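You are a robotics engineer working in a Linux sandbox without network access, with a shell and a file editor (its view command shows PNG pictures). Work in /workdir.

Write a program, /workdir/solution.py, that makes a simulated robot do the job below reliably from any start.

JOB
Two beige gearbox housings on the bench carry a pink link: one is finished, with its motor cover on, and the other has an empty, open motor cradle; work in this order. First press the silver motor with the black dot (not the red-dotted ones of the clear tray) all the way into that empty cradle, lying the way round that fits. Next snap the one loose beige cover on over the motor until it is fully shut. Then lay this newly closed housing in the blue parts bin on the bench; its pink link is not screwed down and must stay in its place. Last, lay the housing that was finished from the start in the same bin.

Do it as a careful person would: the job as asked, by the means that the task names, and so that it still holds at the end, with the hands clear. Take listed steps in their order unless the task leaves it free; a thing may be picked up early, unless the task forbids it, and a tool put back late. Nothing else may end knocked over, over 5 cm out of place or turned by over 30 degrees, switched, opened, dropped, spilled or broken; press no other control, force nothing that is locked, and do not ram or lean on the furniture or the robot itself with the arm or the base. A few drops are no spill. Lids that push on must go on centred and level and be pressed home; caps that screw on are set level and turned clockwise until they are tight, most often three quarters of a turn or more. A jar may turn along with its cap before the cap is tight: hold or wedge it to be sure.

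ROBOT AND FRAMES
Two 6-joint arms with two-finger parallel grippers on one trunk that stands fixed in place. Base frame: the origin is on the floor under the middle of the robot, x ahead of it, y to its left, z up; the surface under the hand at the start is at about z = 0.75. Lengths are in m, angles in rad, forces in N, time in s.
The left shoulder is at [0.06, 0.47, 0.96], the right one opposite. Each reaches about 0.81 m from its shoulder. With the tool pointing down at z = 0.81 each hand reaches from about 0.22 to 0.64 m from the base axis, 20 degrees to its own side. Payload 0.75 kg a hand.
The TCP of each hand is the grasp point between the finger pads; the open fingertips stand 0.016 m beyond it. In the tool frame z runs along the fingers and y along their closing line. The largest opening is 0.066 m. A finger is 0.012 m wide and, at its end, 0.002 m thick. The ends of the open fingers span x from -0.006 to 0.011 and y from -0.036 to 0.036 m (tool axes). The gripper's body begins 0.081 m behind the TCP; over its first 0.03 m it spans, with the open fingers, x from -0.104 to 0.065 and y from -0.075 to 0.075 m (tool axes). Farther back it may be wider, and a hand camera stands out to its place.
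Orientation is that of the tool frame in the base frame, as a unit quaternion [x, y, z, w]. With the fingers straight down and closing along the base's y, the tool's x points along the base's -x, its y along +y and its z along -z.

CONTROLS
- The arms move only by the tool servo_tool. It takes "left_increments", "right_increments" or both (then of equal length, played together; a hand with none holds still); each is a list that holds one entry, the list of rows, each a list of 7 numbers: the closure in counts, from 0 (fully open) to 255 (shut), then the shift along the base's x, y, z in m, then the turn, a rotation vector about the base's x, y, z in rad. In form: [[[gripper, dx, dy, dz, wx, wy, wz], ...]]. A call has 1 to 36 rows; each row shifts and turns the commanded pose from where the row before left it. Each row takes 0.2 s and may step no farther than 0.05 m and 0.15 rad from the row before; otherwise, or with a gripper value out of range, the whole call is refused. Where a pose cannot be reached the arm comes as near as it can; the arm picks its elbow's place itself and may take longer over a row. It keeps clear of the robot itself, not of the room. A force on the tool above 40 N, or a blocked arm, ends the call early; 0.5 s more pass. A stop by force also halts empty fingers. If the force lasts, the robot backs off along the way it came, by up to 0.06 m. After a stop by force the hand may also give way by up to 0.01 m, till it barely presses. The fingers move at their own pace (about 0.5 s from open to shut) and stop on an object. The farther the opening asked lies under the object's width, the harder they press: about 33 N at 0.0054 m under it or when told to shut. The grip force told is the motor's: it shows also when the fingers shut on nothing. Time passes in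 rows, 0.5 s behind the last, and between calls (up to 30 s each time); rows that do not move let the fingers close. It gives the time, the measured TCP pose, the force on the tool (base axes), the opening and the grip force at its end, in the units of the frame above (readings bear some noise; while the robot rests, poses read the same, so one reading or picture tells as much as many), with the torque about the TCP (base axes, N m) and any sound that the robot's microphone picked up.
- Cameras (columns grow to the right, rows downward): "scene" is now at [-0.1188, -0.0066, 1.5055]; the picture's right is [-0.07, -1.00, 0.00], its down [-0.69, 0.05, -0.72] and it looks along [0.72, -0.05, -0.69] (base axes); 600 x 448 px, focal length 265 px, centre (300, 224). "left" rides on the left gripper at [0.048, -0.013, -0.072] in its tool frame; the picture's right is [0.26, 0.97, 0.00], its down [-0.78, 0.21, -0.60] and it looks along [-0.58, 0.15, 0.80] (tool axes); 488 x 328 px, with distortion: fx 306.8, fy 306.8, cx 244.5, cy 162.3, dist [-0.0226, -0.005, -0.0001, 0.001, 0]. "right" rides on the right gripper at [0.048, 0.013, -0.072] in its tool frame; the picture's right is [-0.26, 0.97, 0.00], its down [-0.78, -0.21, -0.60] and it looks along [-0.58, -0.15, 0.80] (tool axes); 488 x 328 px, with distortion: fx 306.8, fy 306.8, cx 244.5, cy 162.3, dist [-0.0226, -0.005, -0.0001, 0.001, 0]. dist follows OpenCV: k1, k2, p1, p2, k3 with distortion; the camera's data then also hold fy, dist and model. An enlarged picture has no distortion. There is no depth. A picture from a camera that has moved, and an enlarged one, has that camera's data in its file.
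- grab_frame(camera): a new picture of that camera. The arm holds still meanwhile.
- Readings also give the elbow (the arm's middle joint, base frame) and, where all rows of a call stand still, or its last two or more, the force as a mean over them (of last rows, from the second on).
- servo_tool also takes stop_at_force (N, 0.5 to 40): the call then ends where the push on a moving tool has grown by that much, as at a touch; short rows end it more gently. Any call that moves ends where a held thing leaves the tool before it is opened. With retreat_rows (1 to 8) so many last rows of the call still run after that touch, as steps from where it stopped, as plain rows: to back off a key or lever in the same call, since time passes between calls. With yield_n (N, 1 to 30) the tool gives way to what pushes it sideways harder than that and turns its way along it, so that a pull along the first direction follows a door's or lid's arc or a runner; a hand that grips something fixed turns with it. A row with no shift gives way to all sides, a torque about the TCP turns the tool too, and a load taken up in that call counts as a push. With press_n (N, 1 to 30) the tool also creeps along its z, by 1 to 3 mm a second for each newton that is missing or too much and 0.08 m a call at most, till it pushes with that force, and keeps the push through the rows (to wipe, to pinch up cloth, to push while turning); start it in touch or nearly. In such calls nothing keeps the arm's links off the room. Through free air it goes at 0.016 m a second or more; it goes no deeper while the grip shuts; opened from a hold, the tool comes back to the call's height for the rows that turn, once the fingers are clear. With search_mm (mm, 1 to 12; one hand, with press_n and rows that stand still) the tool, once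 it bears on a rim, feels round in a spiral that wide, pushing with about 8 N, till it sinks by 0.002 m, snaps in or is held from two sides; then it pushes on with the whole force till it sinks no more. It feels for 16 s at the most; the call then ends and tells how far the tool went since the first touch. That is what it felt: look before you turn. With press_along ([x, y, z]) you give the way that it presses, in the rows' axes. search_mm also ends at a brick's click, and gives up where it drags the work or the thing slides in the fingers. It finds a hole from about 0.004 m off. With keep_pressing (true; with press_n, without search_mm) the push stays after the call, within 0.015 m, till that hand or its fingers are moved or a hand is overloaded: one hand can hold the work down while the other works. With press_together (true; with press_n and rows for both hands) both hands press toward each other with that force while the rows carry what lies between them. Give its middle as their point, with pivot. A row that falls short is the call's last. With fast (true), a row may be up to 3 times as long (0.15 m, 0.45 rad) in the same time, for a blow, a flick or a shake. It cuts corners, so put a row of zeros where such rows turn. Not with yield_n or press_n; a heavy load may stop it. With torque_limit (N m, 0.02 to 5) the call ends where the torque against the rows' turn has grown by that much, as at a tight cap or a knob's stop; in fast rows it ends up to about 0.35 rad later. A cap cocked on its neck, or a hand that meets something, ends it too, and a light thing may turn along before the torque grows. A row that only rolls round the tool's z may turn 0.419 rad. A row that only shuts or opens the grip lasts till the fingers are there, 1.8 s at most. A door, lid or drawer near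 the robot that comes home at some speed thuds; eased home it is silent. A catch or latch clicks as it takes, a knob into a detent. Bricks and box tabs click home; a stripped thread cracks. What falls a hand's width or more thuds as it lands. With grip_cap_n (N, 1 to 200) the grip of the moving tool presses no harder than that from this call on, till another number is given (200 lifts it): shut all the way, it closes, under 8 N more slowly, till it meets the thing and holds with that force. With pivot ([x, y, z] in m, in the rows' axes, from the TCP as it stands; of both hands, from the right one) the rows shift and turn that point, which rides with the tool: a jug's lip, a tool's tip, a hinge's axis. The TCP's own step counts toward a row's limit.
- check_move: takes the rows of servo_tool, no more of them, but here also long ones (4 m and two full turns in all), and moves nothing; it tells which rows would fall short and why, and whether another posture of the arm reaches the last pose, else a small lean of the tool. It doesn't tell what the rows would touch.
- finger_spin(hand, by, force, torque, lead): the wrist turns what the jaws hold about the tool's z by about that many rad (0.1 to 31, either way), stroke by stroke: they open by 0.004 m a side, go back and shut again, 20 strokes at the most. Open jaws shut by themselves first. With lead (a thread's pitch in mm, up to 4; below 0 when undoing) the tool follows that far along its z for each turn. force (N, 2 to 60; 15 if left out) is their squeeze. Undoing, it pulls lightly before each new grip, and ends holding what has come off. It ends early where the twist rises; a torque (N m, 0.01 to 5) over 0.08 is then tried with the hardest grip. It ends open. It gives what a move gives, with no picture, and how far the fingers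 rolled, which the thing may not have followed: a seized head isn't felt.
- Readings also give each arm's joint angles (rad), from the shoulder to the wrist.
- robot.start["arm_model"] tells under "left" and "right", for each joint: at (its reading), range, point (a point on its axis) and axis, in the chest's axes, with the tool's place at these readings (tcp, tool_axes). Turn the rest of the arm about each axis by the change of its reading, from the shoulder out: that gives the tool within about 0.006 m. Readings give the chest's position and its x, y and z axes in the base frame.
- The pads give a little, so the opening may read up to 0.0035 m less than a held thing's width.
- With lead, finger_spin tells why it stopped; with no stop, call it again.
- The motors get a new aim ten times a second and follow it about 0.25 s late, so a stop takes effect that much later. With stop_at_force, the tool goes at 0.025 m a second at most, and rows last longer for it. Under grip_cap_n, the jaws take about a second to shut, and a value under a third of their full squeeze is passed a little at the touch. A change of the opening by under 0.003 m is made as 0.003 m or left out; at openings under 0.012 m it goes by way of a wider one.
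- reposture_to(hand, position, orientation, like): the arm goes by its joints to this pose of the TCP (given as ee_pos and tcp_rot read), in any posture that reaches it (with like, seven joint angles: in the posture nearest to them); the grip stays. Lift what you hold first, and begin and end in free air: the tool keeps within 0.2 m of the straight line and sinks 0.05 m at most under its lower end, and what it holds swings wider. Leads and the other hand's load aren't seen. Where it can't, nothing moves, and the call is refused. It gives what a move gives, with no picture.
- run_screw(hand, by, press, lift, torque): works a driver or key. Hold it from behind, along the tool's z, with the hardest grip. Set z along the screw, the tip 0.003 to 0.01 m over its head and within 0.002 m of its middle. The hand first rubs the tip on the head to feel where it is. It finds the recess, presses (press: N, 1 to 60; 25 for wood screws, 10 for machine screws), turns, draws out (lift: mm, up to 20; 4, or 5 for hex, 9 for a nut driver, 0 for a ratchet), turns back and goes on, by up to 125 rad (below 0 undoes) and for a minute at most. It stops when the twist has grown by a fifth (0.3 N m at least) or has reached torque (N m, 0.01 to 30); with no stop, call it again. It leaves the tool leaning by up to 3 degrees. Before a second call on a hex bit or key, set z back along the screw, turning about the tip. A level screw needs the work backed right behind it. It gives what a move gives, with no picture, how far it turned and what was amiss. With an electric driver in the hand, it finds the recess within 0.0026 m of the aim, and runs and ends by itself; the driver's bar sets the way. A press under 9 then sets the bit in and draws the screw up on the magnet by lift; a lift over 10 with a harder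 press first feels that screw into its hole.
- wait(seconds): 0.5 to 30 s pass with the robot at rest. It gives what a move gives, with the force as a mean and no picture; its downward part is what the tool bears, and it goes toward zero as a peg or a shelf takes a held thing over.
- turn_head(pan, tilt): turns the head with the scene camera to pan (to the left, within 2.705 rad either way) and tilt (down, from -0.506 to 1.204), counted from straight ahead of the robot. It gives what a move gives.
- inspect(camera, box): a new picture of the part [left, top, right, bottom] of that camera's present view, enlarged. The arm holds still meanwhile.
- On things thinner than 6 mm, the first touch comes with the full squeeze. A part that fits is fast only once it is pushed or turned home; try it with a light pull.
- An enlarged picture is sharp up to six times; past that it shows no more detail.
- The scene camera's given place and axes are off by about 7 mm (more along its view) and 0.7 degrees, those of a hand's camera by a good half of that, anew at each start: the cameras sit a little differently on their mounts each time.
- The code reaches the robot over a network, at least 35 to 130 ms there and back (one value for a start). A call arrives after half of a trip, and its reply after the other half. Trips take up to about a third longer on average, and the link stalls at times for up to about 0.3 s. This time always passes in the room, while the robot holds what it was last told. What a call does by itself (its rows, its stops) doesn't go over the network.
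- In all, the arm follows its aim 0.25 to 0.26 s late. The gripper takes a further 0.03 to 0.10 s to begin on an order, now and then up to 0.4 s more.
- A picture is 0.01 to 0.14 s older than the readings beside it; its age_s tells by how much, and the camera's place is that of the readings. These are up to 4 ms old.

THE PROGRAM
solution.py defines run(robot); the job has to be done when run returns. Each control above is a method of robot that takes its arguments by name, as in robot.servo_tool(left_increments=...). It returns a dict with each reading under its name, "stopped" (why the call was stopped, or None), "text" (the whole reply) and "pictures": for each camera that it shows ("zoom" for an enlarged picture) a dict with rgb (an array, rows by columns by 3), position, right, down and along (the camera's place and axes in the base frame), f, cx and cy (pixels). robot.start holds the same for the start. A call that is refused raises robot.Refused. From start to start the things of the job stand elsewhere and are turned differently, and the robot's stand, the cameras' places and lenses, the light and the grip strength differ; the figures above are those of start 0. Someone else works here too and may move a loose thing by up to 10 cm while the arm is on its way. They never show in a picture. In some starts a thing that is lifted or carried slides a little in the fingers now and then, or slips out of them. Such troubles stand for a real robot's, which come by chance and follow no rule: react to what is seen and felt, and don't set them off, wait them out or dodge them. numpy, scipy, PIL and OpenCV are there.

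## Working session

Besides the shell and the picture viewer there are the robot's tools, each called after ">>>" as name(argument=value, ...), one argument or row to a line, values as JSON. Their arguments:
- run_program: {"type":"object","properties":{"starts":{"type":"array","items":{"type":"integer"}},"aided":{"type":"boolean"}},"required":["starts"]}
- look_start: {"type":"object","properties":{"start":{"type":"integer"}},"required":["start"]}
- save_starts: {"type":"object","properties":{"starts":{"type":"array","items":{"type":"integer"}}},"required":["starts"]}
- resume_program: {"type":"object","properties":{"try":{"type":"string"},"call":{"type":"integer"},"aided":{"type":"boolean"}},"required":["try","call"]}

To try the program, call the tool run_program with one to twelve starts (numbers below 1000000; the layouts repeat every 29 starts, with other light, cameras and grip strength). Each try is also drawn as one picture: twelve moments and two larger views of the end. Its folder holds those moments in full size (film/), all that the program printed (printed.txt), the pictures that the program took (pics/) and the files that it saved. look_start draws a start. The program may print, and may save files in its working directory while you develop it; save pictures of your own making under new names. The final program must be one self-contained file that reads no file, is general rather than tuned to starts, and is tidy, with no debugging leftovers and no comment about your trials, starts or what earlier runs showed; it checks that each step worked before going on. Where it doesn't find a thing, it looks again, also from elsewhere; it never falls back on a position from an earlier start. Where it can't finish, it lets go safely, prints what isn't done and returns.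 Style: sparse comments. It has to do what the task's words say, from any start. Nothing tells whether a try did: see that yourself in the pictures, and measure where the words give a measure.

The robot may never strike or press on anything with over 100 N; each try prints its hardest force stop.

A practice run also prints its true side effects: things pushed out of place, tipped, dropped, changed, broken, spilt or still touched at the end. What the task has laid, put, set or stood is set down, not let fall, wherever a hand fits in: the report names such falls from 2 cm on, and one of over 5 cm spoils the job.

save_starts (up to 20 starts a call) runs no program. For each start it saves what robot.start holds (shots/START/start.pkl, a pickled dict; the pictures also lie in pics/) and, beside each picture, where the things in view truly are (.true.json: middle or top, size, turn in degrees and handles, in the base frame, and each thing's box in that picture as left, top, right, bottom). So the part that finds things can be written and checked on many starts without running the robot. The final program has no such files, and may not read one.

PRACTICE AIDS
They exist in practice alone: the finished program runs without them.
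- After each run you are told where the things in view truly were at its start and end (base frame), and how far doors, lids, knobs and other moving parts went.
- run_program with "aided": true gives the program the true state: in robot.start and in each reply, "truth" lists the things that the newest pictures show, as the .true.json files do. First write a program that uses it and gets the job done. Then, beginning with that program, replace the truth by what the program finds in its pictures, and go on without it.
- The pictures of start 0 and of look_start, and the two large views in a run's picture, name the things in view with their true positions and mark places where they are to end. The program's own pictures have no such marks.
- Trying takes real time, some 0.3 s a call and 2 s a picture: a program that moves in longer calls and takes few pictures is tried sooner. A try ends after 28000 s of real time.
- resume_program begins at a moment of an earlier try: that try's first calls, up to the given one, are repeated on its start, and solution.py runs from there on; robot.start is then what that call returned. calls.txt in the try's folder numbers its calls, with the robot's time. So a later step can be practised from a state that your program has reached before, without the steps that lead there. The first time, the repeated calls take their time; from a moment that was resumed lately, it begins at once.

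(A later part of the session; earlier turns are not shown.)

View /workdir/v/a.png

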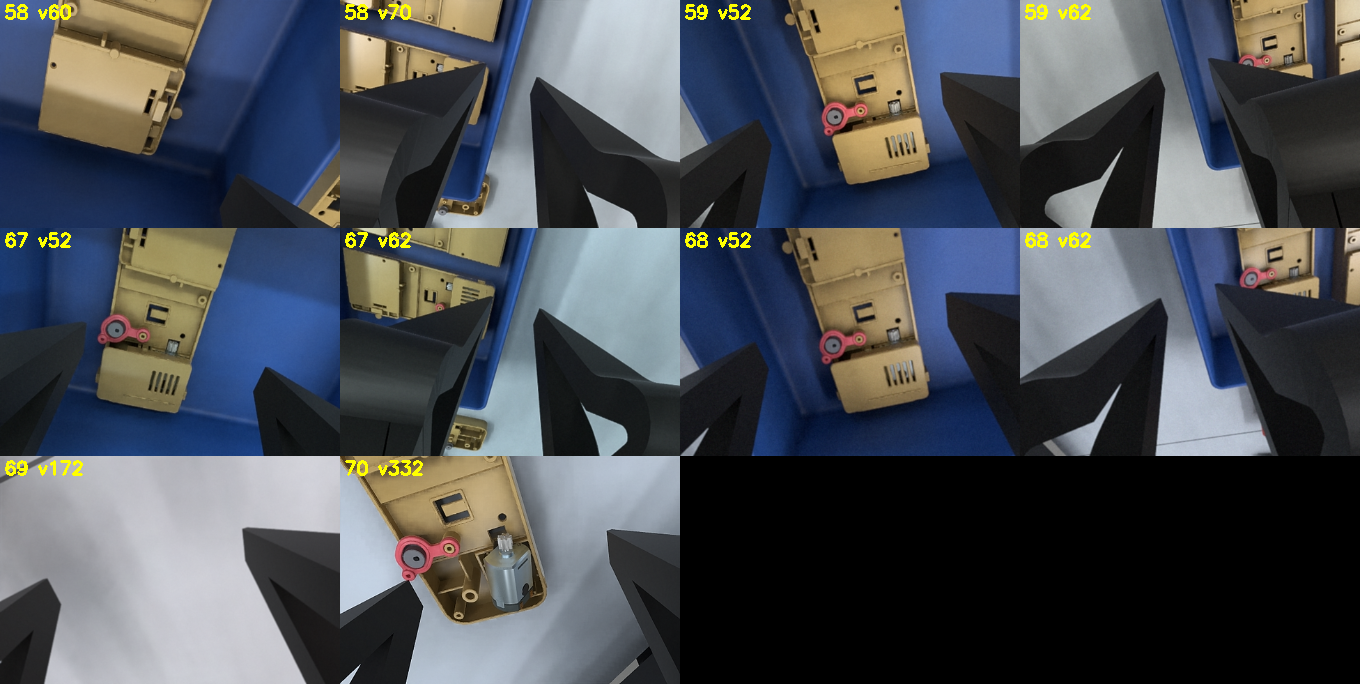

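```bash
cd /workdir && ls && wc -l src/*.py && cat src/j_steps.py
```

```text
CP.pkl
HP.pkl
Tclosed.pkl
V_open.pkl
__pycache__
armtest.py
ba1.py
ba2.py
ba3.py
ba4.py
base0.py
cl.py
crop.py
dbg.py
dev.py
devdraw.py
dv
exp1.py
exp2.py
exp3.py
exp4.py
exp5.py
exp6.py
exp7.py
kin.py
lag.py
lg.sh
mk.sh
modeldev.py
mont.py
pics
runs
shots
show.py
showq.py
sm.py
solution.py
src
src_bak1
src_bak2
src_bak3
start0
tab.py
tk.sh
truth.txt
v
vz.py
wd.py
   99 src/a_geom.py
   53 src/b_kin.py
  239 src/c_fit.py
  116 src/d_models.py
  289 src/e_arm.py
   94 src/f_things.py
  105 src/g_plan.py
  180 src/h_survey.py
  224 src/i_job.py
  412 src/j_steps.py
 1811 total


# ---------------------------------------------------------------- the job

RIB_TOP, TUCKED = 9.4 * MM, 6 * MM
DIP = 0.14


def dip_side(arm, T):
    """The end of the cradle that is nearer the shoulder."""
    return np.sign((shoulder(arm.side) - T[:3, 3]) @ T[:3, 1])


def gate(side, T, across=0, turn=0):
    """Where the motor enters the cradle of a housing at T, with one end dipped."""
    return T @ MOTOR_SEAT @ pose((across, 0, RIB_TOP), rz(turn) @ rx(-DIP * side))


def ends(off):
    """The heights of the lower and the higher end of a part at this pose relative to its seat."""
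    return off[2, 3] + np.array([-12, 12]) * MM * abs(off[2, 1])


def ready(off, side):
    """Whether the motor's dipped end lies within the cradle and its other end is clear of the ribs."""
    low, high = ends(off)
    return low < RIB_TOP + 0.5 * MM and high > RIB_TOP - 0.3 * MM and side * off[1, 3] < -1 * MM


def tucking(off, side, across):
    """Shifts, along the housing's axes, that bring the dipped end to its ribs, push on, go down and level the motor.

    The push is in line with the housing's middle, so that the housing does not turn."""
    heading = np.array([-0.24, 0.97, 0]) if side > 0 else np.array([0.33, -0.94, 0])
    ahead, top = np.array([0, side, 0]), min(RIB_TOP - 0.2 * MM, off[2, 3])
    marks = [off[:3, 3], np.array([across, 0.5 * side * MM, top])]
    marks.append(marks[-1] + 3.5 * MM * heading)
    marks.append(marks[-1] + 1.5 * MM * ahead + UP * (RIB_TOP - 2.4 * MM - top))
    marks.append(marks[-1] + 2.5 * MM * (ahead + heading) + UP * (TUCKED - marks[-1][2]))
    return np.vstack([np.linspace(A, B, int(norm((B - A) * (1, 1, 2.5)) / (1.2 * MM)) + 2)[1:]
                      for A, B in zip(marks, marks[1:])]) - marks[0]


def engaged(off):
    """Whether a part at this pose relative to its seat lies between its guides."""
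    return np.all(np.abs(off[:2, 3]) < 1.5 * MM) and off[2, 3] < 7.1 * MM and tilt_of(off) < 0.11 and abs(yaw_of(off)) < 0.035


def uphill(T):
    """A small shift towards the higher end of a part that lies aslant."""
    return levelled(T)[:3, 1] * np.clip(0.04 * T[2, 1], -4 * MM, 4 * MM)


def slots(side, turns):
    """Places for a housing across one half of the bin's floor, in the bin's frame."""
    return [pose(np.array([u, v * side, BIN_FLOOR]) * MM, rz(turn * np.pi / 2))
            for turn in turns for u, v in ((-4, 35), (0, 35), (4, 35), (0, 38))]


class Job(Hands):
    def __init__(self, robot):
        super().__init__(robot)
        self.bin_home = None

    def prepare(self):
        for arm in self.rig.arms:
            if arm.mount is None:
                arm.calibrate()
        if any(thing.T is None for thing in self.loose):
            self.locate()
        for arm in self.rig.arms:
            if arm not in self.arms:
                self.true_up(self.use(arm))

    # ------------------------------------------------------------ motor and cover

    def entry(self, part, arm, T):
        return gate(dip_side(arm, T), T) if part is self.motor else T @ part.seat

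    def awkwardness(self, T):
        """How hard it is to fit the parts that are still loose to the housing at T."""
        boxes = self.boxes(self.fresh, self.motor, self.cover)
        return max(min([cost for arm in self.arms for (_, grip), cost in holds([arm], part, self.entry(part, arm, T), boxes).items()
                        if not grip.makeshift], default=np.inf) for part in (self.motor, self.cover) if part in self.loose)

    def gauge(self, arm, span=8 * MM):
        """The held part's pose relative to its seat, by sight."""
        view = arm.look(apply(arm.now() @ inv(arm.hold), arm.load.model.hull), 22 * MM)
        self.feel(arm, view)
        self.fresh.put(self.fresh.T)
        return inv(self.sight(arm, self.fresh, span, view) @ arm.load.seat) @ arm.now() @ inv(arm.hold)

    def line_up(self, arm, wanted, within):
        """Brings the held part to a pose relative to its seat, to within so many mm along the housing's axes."""
        within = np.array(within) * MM
        for attempt in range(8):
            off = self.gauge(arm, 8 * MM if attempt else 0.025)
            miss = inv(wanted) @ off
            if np.all(np.abs(miss[:3, 3]) < 1.3 * within) and norm(rotvec(miss)) < 0.025:
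                return off
            goal = arm.now() @ inv(arm.hold) @ inv(miss) @ arm.hold
            if miss[2, 3] > 6 * MM or norm(rotvec(miss)) > 0.04:
                arm.move(raised(goal, 1.5 * MM), pace=0.01)
            arm.settle(goal, within[[1, 0, 2]])
        raise Trouble(f"the {arm.load.name} does not come over its seat")

    def draw_out(self, arm):
        """Lifts the held part off the housing. If the housing comes along, it lowers both again and returns False."""
        H, T = arm.now(), self.fresh.T
        arm.move(raised(H, 8 * MM), pace=0.004, free=False)
        arm.settle(raised(H, 8 * MM), np.array([5, 5, 2]) * MM)
        view = arm.look(apply(T @ arm.load.seat, arm.load.model.hull), 30 * MM).without(self.load_hull(arm))
        found = max((search(view, self.fresh.model, S, 8 * MM, [0], (20, 20, 3, 0.1, 0.1, 0.5))
                     for S in (T, arm.now() @ inv(H) @ T)), key=lambda f: f.score)
        if found.score < 0.5 or (found.T @ arm.load.seat - T @ arm.load.seat)[2, 3] < 3.5 * MM:
            return True
        arm.move(H, pace=0.004, free=False)
        return False

    def tuck_motor(self, arm):
        """The motor's dipped end pushes the housing along by the cradle's ribs, while its other end sinks past the ribs opposite.

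        Each new go allows for the sideways drift and the turn seen in the last."""
        side = dip_side(arm, self.fresh.T)
        across, turn = (0.8 * MM, -0.008) if side > 0 else (-0.7 * MM, 0.012)
        for _ in range(8):
            T, sinking = self.fresh.T, arm.sinking()
            drift = T[:3, 0] * (sinking @ T[:3, 0])
            hover = arm.swung(gate(side, T, across, turn) @ arm.hold, -4 * MM * side * T[:3, 1])
            hover = shifted(hover, -(5 * sinking + 2.5 * drift) * MM)
            off = self.line_up(arm, inv(T @ MOTOR_SEAT) @ hover @ inv(arm.hold), (0.9, 0.9, 1.2))
            arm.sink(off[2, 3] - RIB_TOP)
            off = self.gauge(arm)
            if ready(off, side):
                arm.sweep(tucking(off, side, across) @ self.fresh.T[:3, :3].T)
                self.fresh.put(shifted(self.fresh.T, (arm.now() @ inv(arm.hold) - self.fresh.T @ MOTOR_SEAT)[:3, 3] * (1, 1, 0)))
                off = self.gauge(arm, 0.012)
                across = np.clip(across - 0.3 * off[0, 3], -2 * MM, 2 * MM)
                turn = np.clip(turn - 0.3 * yaw_of(off), -0.02, 0.02)
            if engaged(off) or not self.draw_out(arm):
                return
        raise Trouble("the motor does not go between the cradle's ribs")

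    def poise_cover(self, arm):
        self.fresh.model = HOUSING_OPEN
        self.line_up(arm, pose(np.array([0, -0.4, 7]) * MM), (0.5, 0.45, 1))
        self.fresh.model = HOUSING_BASE

    def leave(self, arm):
        part, H = arm.load, arm.now()
        part.put(H @ inv(arm.hold))
        self.loose = [thing for thing in self.loose if thing is not part]
        arm.let_go(arm.grip.release)
        arm.move(raised(H, 0.022), pace=0.01)

    def examine(self, part):
        """Stands a hand over the seat, ready to push, and measures how the part lies on it."""
        S, boxes = self.fresh.T @ part.seat, self.boxes(self.fresh)
        arm, push = min(itertools.product(self.arms, part.pushes), key=lambda way: (
            2 * way[1].cost + effort(way[0], S @ way[1].G, 0.06, boxes) + norm(way[0].solve(S @ way[1].G) - way[0].joints())))
        self.use(arm).spread(0.06)
        arm.travel(self.vantage(arm, S @ push.G, 0.06))
        hull = apply(part.T, part.model.hull)
        view = arm.look(apply(S, part.model.hull), 35 * MM)
        self.fresh.put(self.fresh.T)
        S = self.sight(arm, self.fresh, 0.012, view.without([hull], 2 * MM)) @ part.seat
        found = max((fit([view], part.model, S @ pose(UP * h * MM, rx(a)), (4, 2.5, 1.5, 0.9, 0.6, 0.5), (10, 10, 10, 0.2, 0.2, 0.2))
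                     for h in (0, 3, 6, 9) for a in (0, 0.2, -0.2)), key=lambda f: f.score)
        if found.score < 0.5:
            self.loose.append(part)
            raise Trouble(f"the {part.name} is not on the housing")
        part.put(found.T)
        return arm, push, inv(S) @ found.T

    def press(self, arm, part, push, most):
        """Pushes, nearer the part's higher end, harder step by step till it has snapped in and bears a firm push."""
        H = shifted(self.fresh.T @ part.seat @ push.G, uphill(part.T))
        top = max(0, (part.T @ push.G - H)[2, 3]) + 9 * MM * abs(part.T[2, 1])
        arm.spread(push.width)
        arm.move(raised(H, top + 6 * MM), within=1 * MM)
        arm.move(raised(H, top + 1 * MM), pace=0.004, free=False)
        for force in range(0, 24, 3):
            arm.bear_on(H, force)
            if arm.sense("mean force")[2] > (14 if self.rig.snapped else most):
                break
        arm.move(raised(H, 0.02), pace=0.008, free=False)

    def retake(self, arm, part):
        """Lifts a part that lies askew off the housing and puts it on the bench."""
        boxes = self.boxes(self.fresh)
        grip = min(part.grips, key=lambda g: g.cost + 50 * g.makeshift + effort(arm, part.T @ g.G, g.release, boxes)
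                   + 2 * norm(arm.solve(part.T @ g.G) - arm.joints()))
        H = shifted(part.T @ grip.G, uphill(part.T))
        H[2, 3] = max(H[2, 3], BENCH + 15.5 * MM)
        arm.spread(grip.release + 3 * MM)
        arm.move(raised(H, 0.016), within=0.6 * MM)
        arm.move(H, pace=0.005, free=False)
        arm.grasp(part, grip)
        if not self.draw_out(arm):
            return self.leave(arm)
        arm.move(raised(H, 0.025), pace=0.008)
        self.feel(arm)
        self.set_down(arm)

    def mount(self, part, enter):
        presses = 0
        for _ in range(9):
            if part in self.loose:
                self.improve(self.fresh, self.awkwardness)
                arm, _ = self.bring(part, lambda: self.route(part, lambda arm: [self.entry(part, arm, self.fresh.T)], self.fresh))
                self.rig.snapped, presses = False, 0
                enter(arm)
                self.leave(arm)
            arm, push, off = self.examine(part)
            flush = off[2, 3] < 1.3 * MM and norm(rotvec(off)) < 0.05
            if presses > 0 and flush and self.rig.snapped or presses > 1 and (flush or self.rig.snapped):
                self.rig.snapped = False
                return
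            if self.rig.snapped or engaged(off) and presses < 2:
                self.press(arm, part, push, 22 + 5 * presses)
                presses += 1
            else:
                self.retake(arm, part)
        raise Trouble(f"the {part.name} does not snap in")

    def seat_motor(self):
        self.mount(self.motor, self.tuck_motor)

    def snap_cover(self):
        self.mount(self.cover, self.poise_cover)
        self.fresh.model = HOUSING_SHUT

    # ------------------------------------------------------------ the bin

    def berths(self, housing):
        """Free places in the bin. The loose link points to the wall, away from the fingers that bring the second housing."""
        places = slots(1, [1]) + slots(-1, [-1]) if housing is self.fresh else slots(1, (1, -1)) + slots(-1, (1, -1))
        taken = self.bin.boxes(np.eye(4))
        return [S for S in places if min(box.gap(apply(S, housing.skin)) for box in taken) > 4 * MM]

    def slide_bin(self, goal):
        """Slides the bin along the bench by its near wall."""
        def planner():
            boxes = self.boxes(self.bin)
            plans = [Plan(cost + effort(arm, goal @ grip.G, grip.release, boxes), arm, grip, goal)
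                     for (arm, grip), cost in holds(self.arms, self.bin, self.bin.T, boxes).items()
                     if self.bin.T[0, :3] @ grip.G[:3, 3] < -0.05]
            return min((p for p in plans if p.cost < np.inf), key=lambda p: p.cost, default=None), True

        known = self.bin.T
        arm = self.take(self.bin, planner)[0].arm
        if self.bin_home is None:
            self.bin_home, goal = levelled(self.bin.T), shifted(levelled(self.bin.T), (goal - known)[:3, 3])
        H = goal @ arm.hold
        H[2, 3] = arm.now()[2, 3]
        arm.move(H, pace=0.009, free=False)
        self.bin.put(levelled(arm.now() @ inv(arm.hold)))
        arm.let_go(arm.grip.release)
        arm.move(raised(H, 0.04), pace=0.015)
        self.sight(arm, self.bin, 0.02)
        if apart(self.bin.T, goal)[0] > 0.015:
            raise Trouble("the bin has not come along")

    def fetch_bin(self):
        """Draws the bin nearer where the hands would not reach well into it, and clears its way first."""
        housings = [housing for housing in (self.fresh, self.finished) if housing in self.loose]
        sides = [side for side in (1, -1) if all(side * place[1, 3] < 0 for place in self.bin.contents.values())]

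        def swept(B):
            return [Box(blend(self.bin.T, B, t), self.bin.bounds) for t in np.linspace(0, 1, 4)]

        def hindrance(housing, S, B):
            if min(box.gap(apply(S, housing.skin)) for box in swept(B)) < 0.015:
                return np.inf
            return min(holds(self.arms, housing, S, self.bin.boxes(B) + self.boxes(housing, self.bin)).values(), default=np.inf)

        def cost(pull):
            B = shifted(self.bin.T, (-pull, 0, 0))
            walls = self.bin.boxes(B)
            reach = max((min(grip.cost + effort(arm, B @ S @ grip.G, grip.release, walls, LIFTS[-1])
                             for S in slots(side, [side]) for arm in self.arms for grip in self.fresh.grips) for side in sides), default=0)
            return 1.5 * reach + 25 * pull + (6 if self.bin_home is not None else 2) * (pull > 0) \
                + sum(min(hindrance(housing, housing.T, B), 4) for housing in housings)

        def onward(housing, S):
            boxes, places = self.bin.boxes(goal) + self.boxes(housing, self.bin), [goal @ P for P in self.berths(housing)]
            plan = direct(housing, S, holds(self.arms, housing, S, boxes), lambda arm: places, boxes, boxes, LIFTS[-1])
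            return hindrance(housing, S, goal) + (plan.cost if plan else 20)

        goal = shifted(self.bin.T, (-min(np.arange(0, 0.16, 0.015), key=cost), 0, 0))
        if apart(goal, self.bin.T)[0] < 0.01:
            return
        self.keep_free = swept(goal)
        for housing in housings:
            if hindrance(housing, housing.T, goal) > 6:
                self.improve(housing, functools.partial(onward, housing))
            if hindrance(housing, housing.T, goal) == np.inf:
                raise Trouble(f"the {housing.name} is in the bin's way")
        self.slide_bin(goal)
        self.keep_free = []

    def stow(self, housing):
        def places(arm):
            return [self.bin.T @ S for S in self.berths(housing)]

        def planner():
            """The arm that is to lay the housing in the bin first measures the bin with its hand empty."""
            plan, last = self.route(housing, places)
            if plan and last and self.bin.witness is not plan.arm:
                self.use(plan.arm).spread(OPEN)
                plan.arm.travel(raised(plan.goal @ plan.grip.G, LIFTS[-1]))
                self.sight(plan.arm, self.bin, 0.03)
                plan, last = self.route(housing, places)
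            return plan, last

        if housing in self.loose:
            self.fetch_bin()
            self.bin.witness, before = None, self.scout.glance(self.bin)
            arm, goal = self.bring(housing, planner)
            if apart(before, self.scout.glance(self.bin))[0] > 8 * MM:
                raise Trouble("the bin has been moved")
            self.feel(arm)
            self.lay(arm, goal, stow=True)
            self.sight(arm, housing, 0.012)
            self.bin.contents[housing] = inv(self.bin.T) @ housing.T

    def find_in_bin(self, housing):
        """Measures a housing that has slipped out of the fingers over the bin."""
        T = raised(levelled(housing.T), BIN_FLOOR * MM)
        arm, grip = min(itertools.product(self.arms, housing.grips[:2 * len(TILTS)]), key=lambda way: (
            way[1].cost + effort(way[0], raised(T @ way[1].G, LIFTS[-1]), OPEN, self.boxes(housing), 0)))
        self.use(arm).spread(OPEN)
        arm.travel(raised(T @ grip.G, LIFTS[-1]))
        self.loose.remove(housing)
        self.bin.contents[housing] = inv(self.bin.T) @ T
        housing.put(T)
        self.sight(arm, housing, 0.04)
        self.bin.contents[housing] = inv(self.bin.T) @ housing.T

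    def stow_fresh(self):
        if self.fresh in self.loose:
            self.locate()
        self.stow(self.fresh)

    def stow_finished(self):
        self.stow(self.finished)

    def return_bin(self):
        if self.bin_home is not None and apart(self.bin.T, self.bin_home)[0] > 0.012:
            self.slide_bin(self.bin_home)
        for arm in self.rig.arms:
            arm.park()

    # ------------------------------------------------------------ mishaps

    def free_hands(self):
        for arm in self.rig.arms:
            thing = arm.load
            if thing and thing is not self.bin and arm.filled():
                if isinstance(thing, Part) and apart(arm.now(), self.fresh.T @ thing.seat)[0] < 0.018 and not self.draw_out(arm):
                    self.leave(arm)
                    continue
                arm.move(raised(arm.now(), 0.015), pace=0.008, free=False)
                self.set_down(arm)
            elif arm.closure == 255:
                if thing:
                    thing.put(levelled(arm.now() @ inv(arm.hold)))
                arm.let_go(arm.grip.release)

    def recover(self):
        """Empties the hands and finds the things again. What is not on the bench is looked for where it was going."""
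        self.keep_free = []
        self.free_hands()
        for thing in self.scout.survey(self.loose):
            if isinstance(thing, Part) and thing.T is not None and self.fresh.T is not None:
                self.loose.remove(thing)
            elif thing is not self.bin and thing.T is not None and self.bin.T is not None and self.bin.covers(thing.T):
                self.find_in_bin(thing)

    def manage(self, step, tries=8):
        for attempt in range(tries):
            try:
                if attempt:
                    self.recover()
                step()
                return True
            except Trouble as trouble:
                print(trouble)
        return False

    def give_up(self):
        if not self.manage(self.free_hands, 2):
            for arm in self.rig.arms:
                self.manage(arm.lower_and_open, 1)
        if not self.manage(self.return_bin, 3):
            for arm in self.rig.arms:
                self.manage(arm.park, 1)


def run(robot):
    job = Job(robot)
    steps = [(job.prepare, "find the parts"),
             (job.seat_motor, "press the motor into the cradle"),
             (job.snap_cover, "snap the cover on"),
             (job.stow_fresh, "lay the newly closed housing in the bin"),
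             (job.stow_finished, "lay the finished housing in the bin"),
             (job.return_bin, "put the bin back and draw the hands away")]
    while steps and job.manage(steps[0][0]):
        steps.pop(0)
    if steps:
        job.give_up()
        print("Not done:", "; ".join(what for _, what in steps))
```

```bash
cd /workdir && cat src/a_geom.py src/b_kin.py src/e_arm.py
```

```text
import contextlib
import copy
import functools
import itertools

import cv2
import numpy as np
from scipy.optimize import least_squares
from scipy.spatial.transform import Rotation

MM = 0.001
BENCH = 0.75
UP = np.array([0.0, 0.0, 1.0])


class Trouble(Exception):
    pass


# ---------------------------------------------------------------- poses

def rot(v):
    return cv2.Rodrigues(np.asarray(v, float))[0]


def rotvec(R):
    return Rotation.from_matrix(R[:3, :3]).as_rotvec()


def rx(a):
    c, s = np.cos(a), np.sin(a)
    return np.array([[1, 0, 0], [0, c, -s], [0, s, c]])


def ry(a):
    c, s = np.cos(a), np.sin(a)
    return np.array([[c, 0, s], [0, 1, 0], [-s, 0, c]])


def rz(a):
    c, s = np.cos(a), np.sin(a)
    return np.array([[c, -s, 0], [s, c, 0], [0, 0, 1]])


def pose(p=(0, 0, 0), R=None):
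    T = np.eye(4)
    T[:3, 3] = p
    if R is not None:
        T[:3, :3] = R
    return T


def inv(T):
    return pose(-T[:3, :3].T @ T[:3, 3], T[:3, :3].T)


def apply(T, X):
    return np.asarray(X, float) @ T[:3, :3].T + T[:3, 3]


def shifted(T, d):
    return pose(T[:3, 3] + d, T[:3, :3])


def raised(T, h):
    return shifted(T, UP * h)


def lying(x, y, yaw):
    return pose((x, y, BENCH), rz(yaw))


def yaw_of(T):
    return np.arctan2(T[1, 0] - T[0, 1], T[0, 0] + T[1, 1])


def tilt_of(T):
    return np.arccos(np.clip(T[2, 2], -1, 1))


def levelled(T):
    return lying(T[0, 3], T[1, 3], yaw_of(T))


def norm(v):
    return float(np.linalg.norm(v))


def wrap(a):
    return (a + np.pi) % (2 * np.pi) - np.pi


def frame(x, y, z):
    u, _, v = np.linalg.svd(np.column_stack([x, y, z]))
    return u @ v


def box_corners(x, y, z):
    return np.array(list(itertools.product(x, y, z)), float) * MM


# ---------------------------------------------------------------- arm kinematics, for the point between the fingertips

SIDE = {"right": 1, "left": -1}
TIP = pose((2.5 * MM, 0, 16 * MM))
UPPER_ARM, FOREARM, WRIST, ELBOW_BEND = 0.30594, 0.3, 0.2, 0.1974
LOWEST = np.array([-3.05, -1.81, 0.035, -3.05, -1.83, -3.05])
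HIGHEST = np.array([3.05, 1.2217, 3.1, 3.05, 2.199, 3.05])
DOWN = np.diag([-1.0, 1.0, -1.0])


def shoulder(side):
    return np.array([0.06, -0.47 * side, 0.96])


def forward(q, side):
    a, b = q[1] + ELBOW_BEND, q[1] + q[2]
    swing = rz(side * q[0])
    wrist = shoulder(side) + swing @ [UPPER_ARM * np.sin(a) + FOREARM * np.sin(b), 0,
                                      UPPER_ARM * np.cos(a) + FOREARM * np.cos(b)]
    R = swing @ ry(b) @ rz(side * q[3]) @ ry(q[4]) @ rz(side * q[5])
    return pose(wrist + WRIST * R[:, 2], R) @ TIP


def inverse(T, side):
    """Joint angles for a pose; the arm is stretched towards one that is too far."""
    R = T[:3, :3]
    d = T[:3, 3] - R @ (TIP[:3, 3] + UP * WRIST) - shoulder(side)
    swing = np.arctan2(d[1], d[0])
    bend = np.arccos(np.clip((d @ d - UPPER_ARM ** 2 - FOREARM ** 2) / (2 * UPPER_ARM * FOREARM), -1, 1))
    a = np.arctan2(np.hypot(d[0], d[1]), d[2]) - np.arctan2(FOREARM * np.sin(bend), UPPER_ARM + FOREARM * np.cos(bend))
    M = (rz(swing) @ ry(a + bend)).T @ R
    return np.array([side * swing, a - ELBOW_BEND, bend + ELBOW_BEND, side * np.arctan2(M[1, 2], M[0, 2]),
                     np.arccos(np.clip(M[2, 2], -1, 1)), side * np.arctan2(M[2, 1], -M[2, 0])])


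def jacobian(q, side):
    T = forward(q, side)
    return np.column_stack([forward(q + d, side)[:3, 3] - T[:3, 3] for d in np.eye(6) * 1e-5]) / 1e-5


def leeway(q):
    """How far, in rad, a posture stays from the joints' limits and from a stretched elbow or wrist."""
    return min((q - LOWEST).min(), (HIGHEST - q).min(), q[2] - ELBOW_BEND - 0.2, q[4] - 0.25)


def blend(A, B, t):
    return pose(A[:3, 3] + t * (B - A)[:3, 3], rot(t * rotvec(B[:3, :3] @ A[:3, :3].T)) @ A[:3, :3])


def apart(A, B):
    return norm((B - A)[:3, 3]), norm(rotvec(B[:3, :3] @ A[:3, :3].T))


# ---------------------------------------------------------------- arms

OPEN = 66 * MM
TRAVEL = BENCH + 0.11
JOINT_FRICTION = np.array([0.0028, 0.022, 0.009, 0.0015, 0.003, 0.005])
STIFFNESS = np.array([200, 200, 220, 50, 50, 50])
PRELOAD = np.array([0.001, 0.013, 0.003, 0, 0, 0])
SHOULDER, WRIST_JOINTS = np.eye(6)[1], np.arange(6) > 2
WRIST_SLACK = np.array([0, 0, 0, 0.003, 0.007, 0])
CREEP = np.array([0.001, 0.0025, 0.0015, 0.004, 0.004, 0.005])
ERROR_SPREAD = np.array([0.02, 0.012, 0.015, 0.05, 0.05, 0.05, 0.015, 0.015, 0.002])


def fewest_joints(A, wanted):
    """Solves A x = wanted nearly enough, with as few of the three unknowns as will do."""
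    for count in range(4):
        options = [np.linalg.lstsq(A * np.isin(range(3), used), wanted, rcond=1e-3)[0].round(6)
                   for used in itertools.combinations(range(3), count)]
        x = min(options, key=lambda x: norm(A @ x - wanted))
        if np.abs(A @ x - wanted).max() < 0.7:
            break
    return x


class Arm:
    """Poses are those of the point between the fingertips, corrected for the joints' offsets as far as learnt."""

    def __init__(self, rig, name):
        self.rig, self.name, self.side = rig, name, SIDE[name]
        self.error, self.sightings = np.zeros(9), []
        self.closure, self.load, self.hold, self.grip = 0, None, None, None
        self.aim = pose(self.now()[:3, 3], DOWN)
        self.lead = np.column_stack([np.zeros(6), JOINT_FRICTION])
        self.doubt = np.array([np.diag([0.01, 0.15 * b]) ** 2 for b in JOINT_FRICTION])
        self.lens = self.mount = self.white = None

    def sense(self, what):
        return self.rig.reading[f"{self.name}_{what}"]

    def reported(self):
        return pose(self.sense("ee_pos"), Rotation.from_quat(self.sense("tcp_rot")).as_matrix()) @ TIP

    def joints(self):
        q = np.delete(self.sense("joint angles"), 2)
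        J = jacobian(q, self.side)
        return q + J.T @ np.linalg.solve(J @ J.T + 0.3 * np.eye(3), (self.reported() - forward(q, self.side))[:3, 3])

    def at(self, q, error):
        return shifted(forward(q + error[:6], self.side), error[6:])

    def now(self):
        return self.at(self.joints(), self.error)

    def solve(self, T):
        return inverse(shifted(T, -self.error[6:]), self.side) - self.error[:6]

    def play(self, aims, **options):
        rows = []
        for T in aims:
            A, B = self.aim @ inv(TIP), T @ inv(TIP)
            step = np.r_[(B - A)[:3, 3], rotvec(B[:3, :3] @ A[:3, :3].T)]
            n = int(max(norm(step[:3]) / 0.049, norm(step[3:]) / 0.148)) + 1
            rows += [[self.closure, *map(float, step / n)]] * n
            self.aim = T
        for i in range(0, len(rows), 36):
            reply = self.rig.call("servo_tool", **{self.name + "_increments": [rows[i:i + 36]]}, **options)
            if reply["stopped"]:
                self.aim = self.reported()
                raise Trouble(f"the {self.name} arm stopped: {reply['stopped']}")

    def follow(self, poses, free=True):
        """Each joint's command leads it by its sag and friction, both learnt from the moves through free air."""
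        start = q = self.joints()
        way, aims = np.zeros(6), []
        for T in poses:
            goal = np.clip(self.solve(T), LOWEST + [0, 0, ELBOW_BEND + 0.12, 0, 0, 0], HIGHEST)
            way = np.where(np.abs(goal - q) > 4e-4, np.sign(goal - q), way)
            q = goal
            aims.append(q + self.lead[:, 0] + way * self.lead[:, 1])
        self.play([forward(a, self.side) for a in aims + aims[-1:] + [q + self.lead[:, 0]]])
        reached = self.joints()
        self.doubt[:, 0, 0] += (0.015 * norm((reached - start)[1:])) ** 2 + 0.0003 ** 2
        for j in np.flatnonzero(WRIST_JOINTS | (way != 0) & (np.abs(reached - start) > 0.01)) if free else ():
            h = np.array([1, way[j]])
            gain = self.doubt[j] @ h / (h @ self.doubt[j] @ h + 0.0018 ** 2)
            self.lead[j] += gain * np.clip(aims[-1][j] - reached[j] - h @ self.lead[j], -0.02, 0.02)
            self.doubt[j] -= np.outer(gain, h @ self.doubt[j])

    def line(self, A, B, pace):
        """Poses from A to B: the tip goes straight, the hand turns as its joints do, eased in and out."""
        qa, qb = self.solve(A), self.solve(B)
        swing = np.abs(qb - qa).max()
        n = max(1, int(np.ceil(1.3 * max(apart(A, B)[0] / pace, swing / (4 * pace)) - 0.2)))
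        t = np.arange(1, n) / n
        return [pose(A[:3, 3] + s * (B - A)[:3, 3],
                     (blend(A, B, s) if swing < 0.6 else self.at(qa + s * (qb - qa), self.error))[:3, :3])
                for s in t - 0.3 * np.sin(2 * np.pi * t) / (2 * np.pi)] + [B]

    def move(self, *goals, pace=0.03, within=None, free=True):
        stops = [self.now(), *goals]
        self.follow([T for A, B in zip(stops, stops[1:]) for T in self.line(A, B, pace)], free)
        if within is not None:
            self.settle(goals[-1], within)

    def urge(self, change, rows=1):
        command = inverse(self.aim, self.side)
        self.play([forward(command + change * min(k / rows, 1), self.side) for k in range(1, rows + 2)])

    def sinking(self):
        """The tip's way for each unit of depth when the shoulder alone lowers it."""
        way = jacobian(self.joints(), self.side)[:, 1]
        return way / -way[2]

    def sink(self, depth):
        """Lowers the tip by the shoulder alone, which keeps its way straight; gives up at a light push."""
        level, lever = self.now()[2, 3] - depth, -jacobian(self.joints(), self.side)[2, 1]
        self.urge(SHOULDER * (PRELOAD + max(0, depth - 2 * MM) / lever), 3)
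        for _ in range(14):
            if self.now()[2, 3] < level + 0.5 * MM:
                break
            self.urge(SHOULDER * 0.8 * MM / lever)
        self.urge(-SHOULDER * PRELOAD)

    def swung(self, T, shift):
        """The pose that the wrist alone makes of T to shift the tip sideways."""
        lever = T[:3, :3] @ (TIP[:3, 3] + UP * WRIST)
        axis = np.cross(UP, shift) / lever[2]
        return pose(T[:3, 3] + (rot(axis) - np.eye(3)) @ lever, rot(axis) @ T[:3, :3])

    def sweep(self, shifts):
        """One unbroken move through the given shifts of the tip: sideways by the wrist, downward by the shoulder."""
        here, sinking, lever = self.now(), self.sinking(), -jacobian(self.joints(), self.side)[2, 1]
        start, aims, depth = inverse(self.aim, self.side), [], 0
        for shift in shifts:
            depth = max(depth, (self.swung(here, shift) - here)[2, 3] - shift[2])
            command = inverse(self.swung(self.aim, shift - depth * sinking), self.side)
            command += np.clip(command - start, -WRIST_SLACK, WRIST_SLACK)
            command[1] += depth / lever + PRELOAD[1] * min(1, 0.7 + depth / MM)
            aims.append(forward(command, self.side))
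        self.play(aims + aims[-1:])
        self.urge(-PRELOAD * SHOULDER)

    def settle(self, goal, within):
        """Creeps to within the given distances along the goal's axes: a joint that is off is urged till it gives."""
        within = np.broadcast_to(within, 3)
        way, slack = np.zeros(6), 1
        for _ in range(28):
            q, miss = self.joints(), (goal - self.now())[:3, 3]
            step = self.solve(goal) - q
            lag = inverse(self.aim, self.side) - q - self.lead[:, 0]
            if norm(miss) > 0.025 or np.abs(step).max() > 0.25 or np.abs(lag).max() > 0.06:
                break
            step[3:] *= np.abs(step[3:]) > slack * (0.01 + 6 * within.min())
            if np.all(np.abs(miss @ goal[:3, :3]) < slack * within) and not step[3:].any():
                if not way.any():
                    break
                self.urge(-way * PRELOAD)
                way, slack = np.zeros(6), 1.6
                continue
            J = goal[:3, :3].T @ jacobian(q, self.side) / within[:, None]
            step[:3] = fewest_joints(J[:, :3], miss @ goal[:3, :3] / within - J[:, 3:] @ step[3:])
            change, way, slack = np.sign(step) - way, np.sign(step), 1
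            self.urge(np.where(change, change * PRELOAD + 0.8 * step, way * CREEP))
        if way.any():
            self.urge(-way * PRELOAD)
        if apart(self.now(), goal)[0] > within.max() + 3 * MM:
            raise Trouble(f"the {self.name} hand does not get to its place")

    def bear_on(self, goal, force):
        """Aims at goal, and beyond it by as much as the joints give under a downward force."""
        q = self.solve(goal)
        way = np.sign(q - self.solve(raised(goal, 0.01))) * [0, 1, 0.5, 0, 0, 0]
        give = -force * jacobian(q, self.side)[2] / STIFFNESS
        self.play([blend(self.aim, forward(q + self.lead[:, 0] + way * self.lead[:, 1] + give, self.side), t) for t in (0.5, 1, 1, 1)])

    def travel(self, goal, within=None):
        here = self.now()
        shift, turn = apart(here, goal)
        near = shift < 0.05 and turn < 0.3 and min(here[2, 3], goal[2, 3]) > BENCH + 0.028
        via = [raised(T, TRAVEL - T[2, 3]) for T in (here, goal) if T[2, 3] < TRAVEL - 0.01 and not near]
        self.move(*via, goal, pace=0.036, within=within)

    def park(self):
        home = pose((0.3, -0.47 * self.side, BENCH + 0.16), rz(0.8 * self.side) @ DOWN)
        if apart(self.now(), home)[0] > 0.05:
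            self.travel(home)

    def spread(self, width):
        self.closure = int(np.clip(round(255 * (1 - width / OPEN)), 0, 255))

    def grasp(self, thing, grip):
        closure, self.closure, self.grip = self.closure, 255, grip
        self.play([self.aim] * 4, grip_cap_n=thing.force)
        if not self.filled():
            self.let_go(OPEN * (1 - closure / 255))
            raise Trouble(f"the fingers missed the {thing.name}")
        self.load, self.hold = thing, inv(thing.T) @ self.now()

    def filled(self):
        return max(self.grip.width - 4.5 * MM, 1 * MM) < self.sense("width") < self.grip.width + 2 * MM

    def let_go(self, width):
        self.spread(width)
        self.load = self.hold = None
        self.play([self.aim] * 2)

    def lower_and_open(self):
        """Goes straight down until the load rests on something, and lets go."""
        if self.load:
            drop = (self.now() @ inv(self.hold))[2, 3] - BENCH
            with contextlib.suppress(Trouble):
                self.play([raised(self.aim, -drop - 4 * MM)], stop_at_force=15)
            self.let_go(self.grip.release)

    def eye(self, T):
        """What the hand's camera would cover with the hand at T."""
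        return Camera(T @ self.mount, *self.lens)

    def look(self, points=None, margin=6 * MM):
        """An enlarged picture round the given points, with the fingers masked."""
        here = self.now()
        picture = self.rig.enlarged(self.name, self.eye(here), points, margin, 3)
        view = View(picture, here @ self.mount, self.white)
        return view.without([apply(here, X) for X in finger_hulls(self.sense("width"))])

    def calibrate(self):
        """Finds the camera's true place from the fingertips in its picture."""
        view = View(self.rig.robot.grab_frame(camera=self.name)["pictures"][self.name])
        self.lens, self.mount, self.white = (view.f, view.c, view.size), inv(self.reported()) @ view.T, view.white
        for turn in (0.7, 0.7, -2.1, 0):
            here, view = self.now(), self.look()
            view.hidden[:] = 0
            model = fingertip_model(self.sense("width"))
            best = max((fit([view], model, here @ pose(np.array(d) * MM), (7, 5, 3, 2, 1, 0.6, 0.5),
                            (10, 10, 10, 0.006, 0.006, 0.006), here)
                        for d in itertools.product((-8, 0, 8), (-5, 5), (-8, 0, 8))), key=lambda f: f.score)
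            if best.score > 0.8:
                self.mount = inv(best.T) @ view.T
                return
            self.move(pose(here[:3, 3], rz(-turn * self.side) @ here[:3, :3]))
        raise Trouble(f"the {self.name} camera does not show the fingertips clearly")

    def learn(self, T, level, before, trust=1.0):
        """Refits the offsets to a thing seen at T that lies flat at a known level, and returns its corrected pose.

        before: the number of an earlier sighting of it in the same place, or its pose in the scene camera."""
        relative = inv(self.now()) @ T
        self.sightings.append((self.joints(), relative, level, before, trust))

        def misfit(error):
            places = [self.at(q, error) @ C for q, C, *_ in self.sightings]
            rows = [error / ERROR_SPREAD]
            for S, (_, _, z, other, weight) in zip(places, self.sightings):
                rows.append(weight * np.r_[(S[2, 3] - z) / MM, S[:2, 2] / 0.008])
                if other is not None:
                    other, spread = (places[other], 1) if isinstance(other, int) else (other, 5)
                    rows.append(weight / spread * np.r_[(S - other)[:2, 3] / MM, wrap(yaw_of(S) - yaw_of(other)) / 0.005])
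            return np.concatenate(rows)

        self.error = least_squares(misfit, self.error, x_scale=ERROR_SPREAD, loss="soft_l1", f_scale=1.5, ftol=1e-4).x
        return self.now() @ relative


class Rig:
    def __init__(self, robot):
        self.robot, self.reading, self.snapped = robot, robot.start, False
        self.arms = [Arm(self, name) for name in SIDE]

    def call(self, control, **arguments):
        try:
            self.reading = getattr(self.robot, control)(**arguments)
        except self.robot.Refused as refusal:
            raise Trouble(f"{control} was refused: {refusal}")
        self.snapped |= "snap" in str(self.reading.get("heard"))
        return self.reading

    def enlarged(self, name, camera, points, margin, most):
        size = camera.size
        box = np.r_[0, 0, size]
        if points is not None:
            uv = np.clip(camera.project(points), 0, size)
            low, high = uv.min(0), uv.max(0)
            part = ((high - low + 2 * margin * camera.scale(points.mean(0))) / size).max()
            half = size * np.clip(part, 1 / most, 1) / 2
            middle = np.clip((low + high) / 2, half, size - half)
            box = np.r_[middle - half, middle + half]
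        return self.robot.inspect(camera=name, box=box.round().astype(int).tolist())["pictures"]["zoom"]
```

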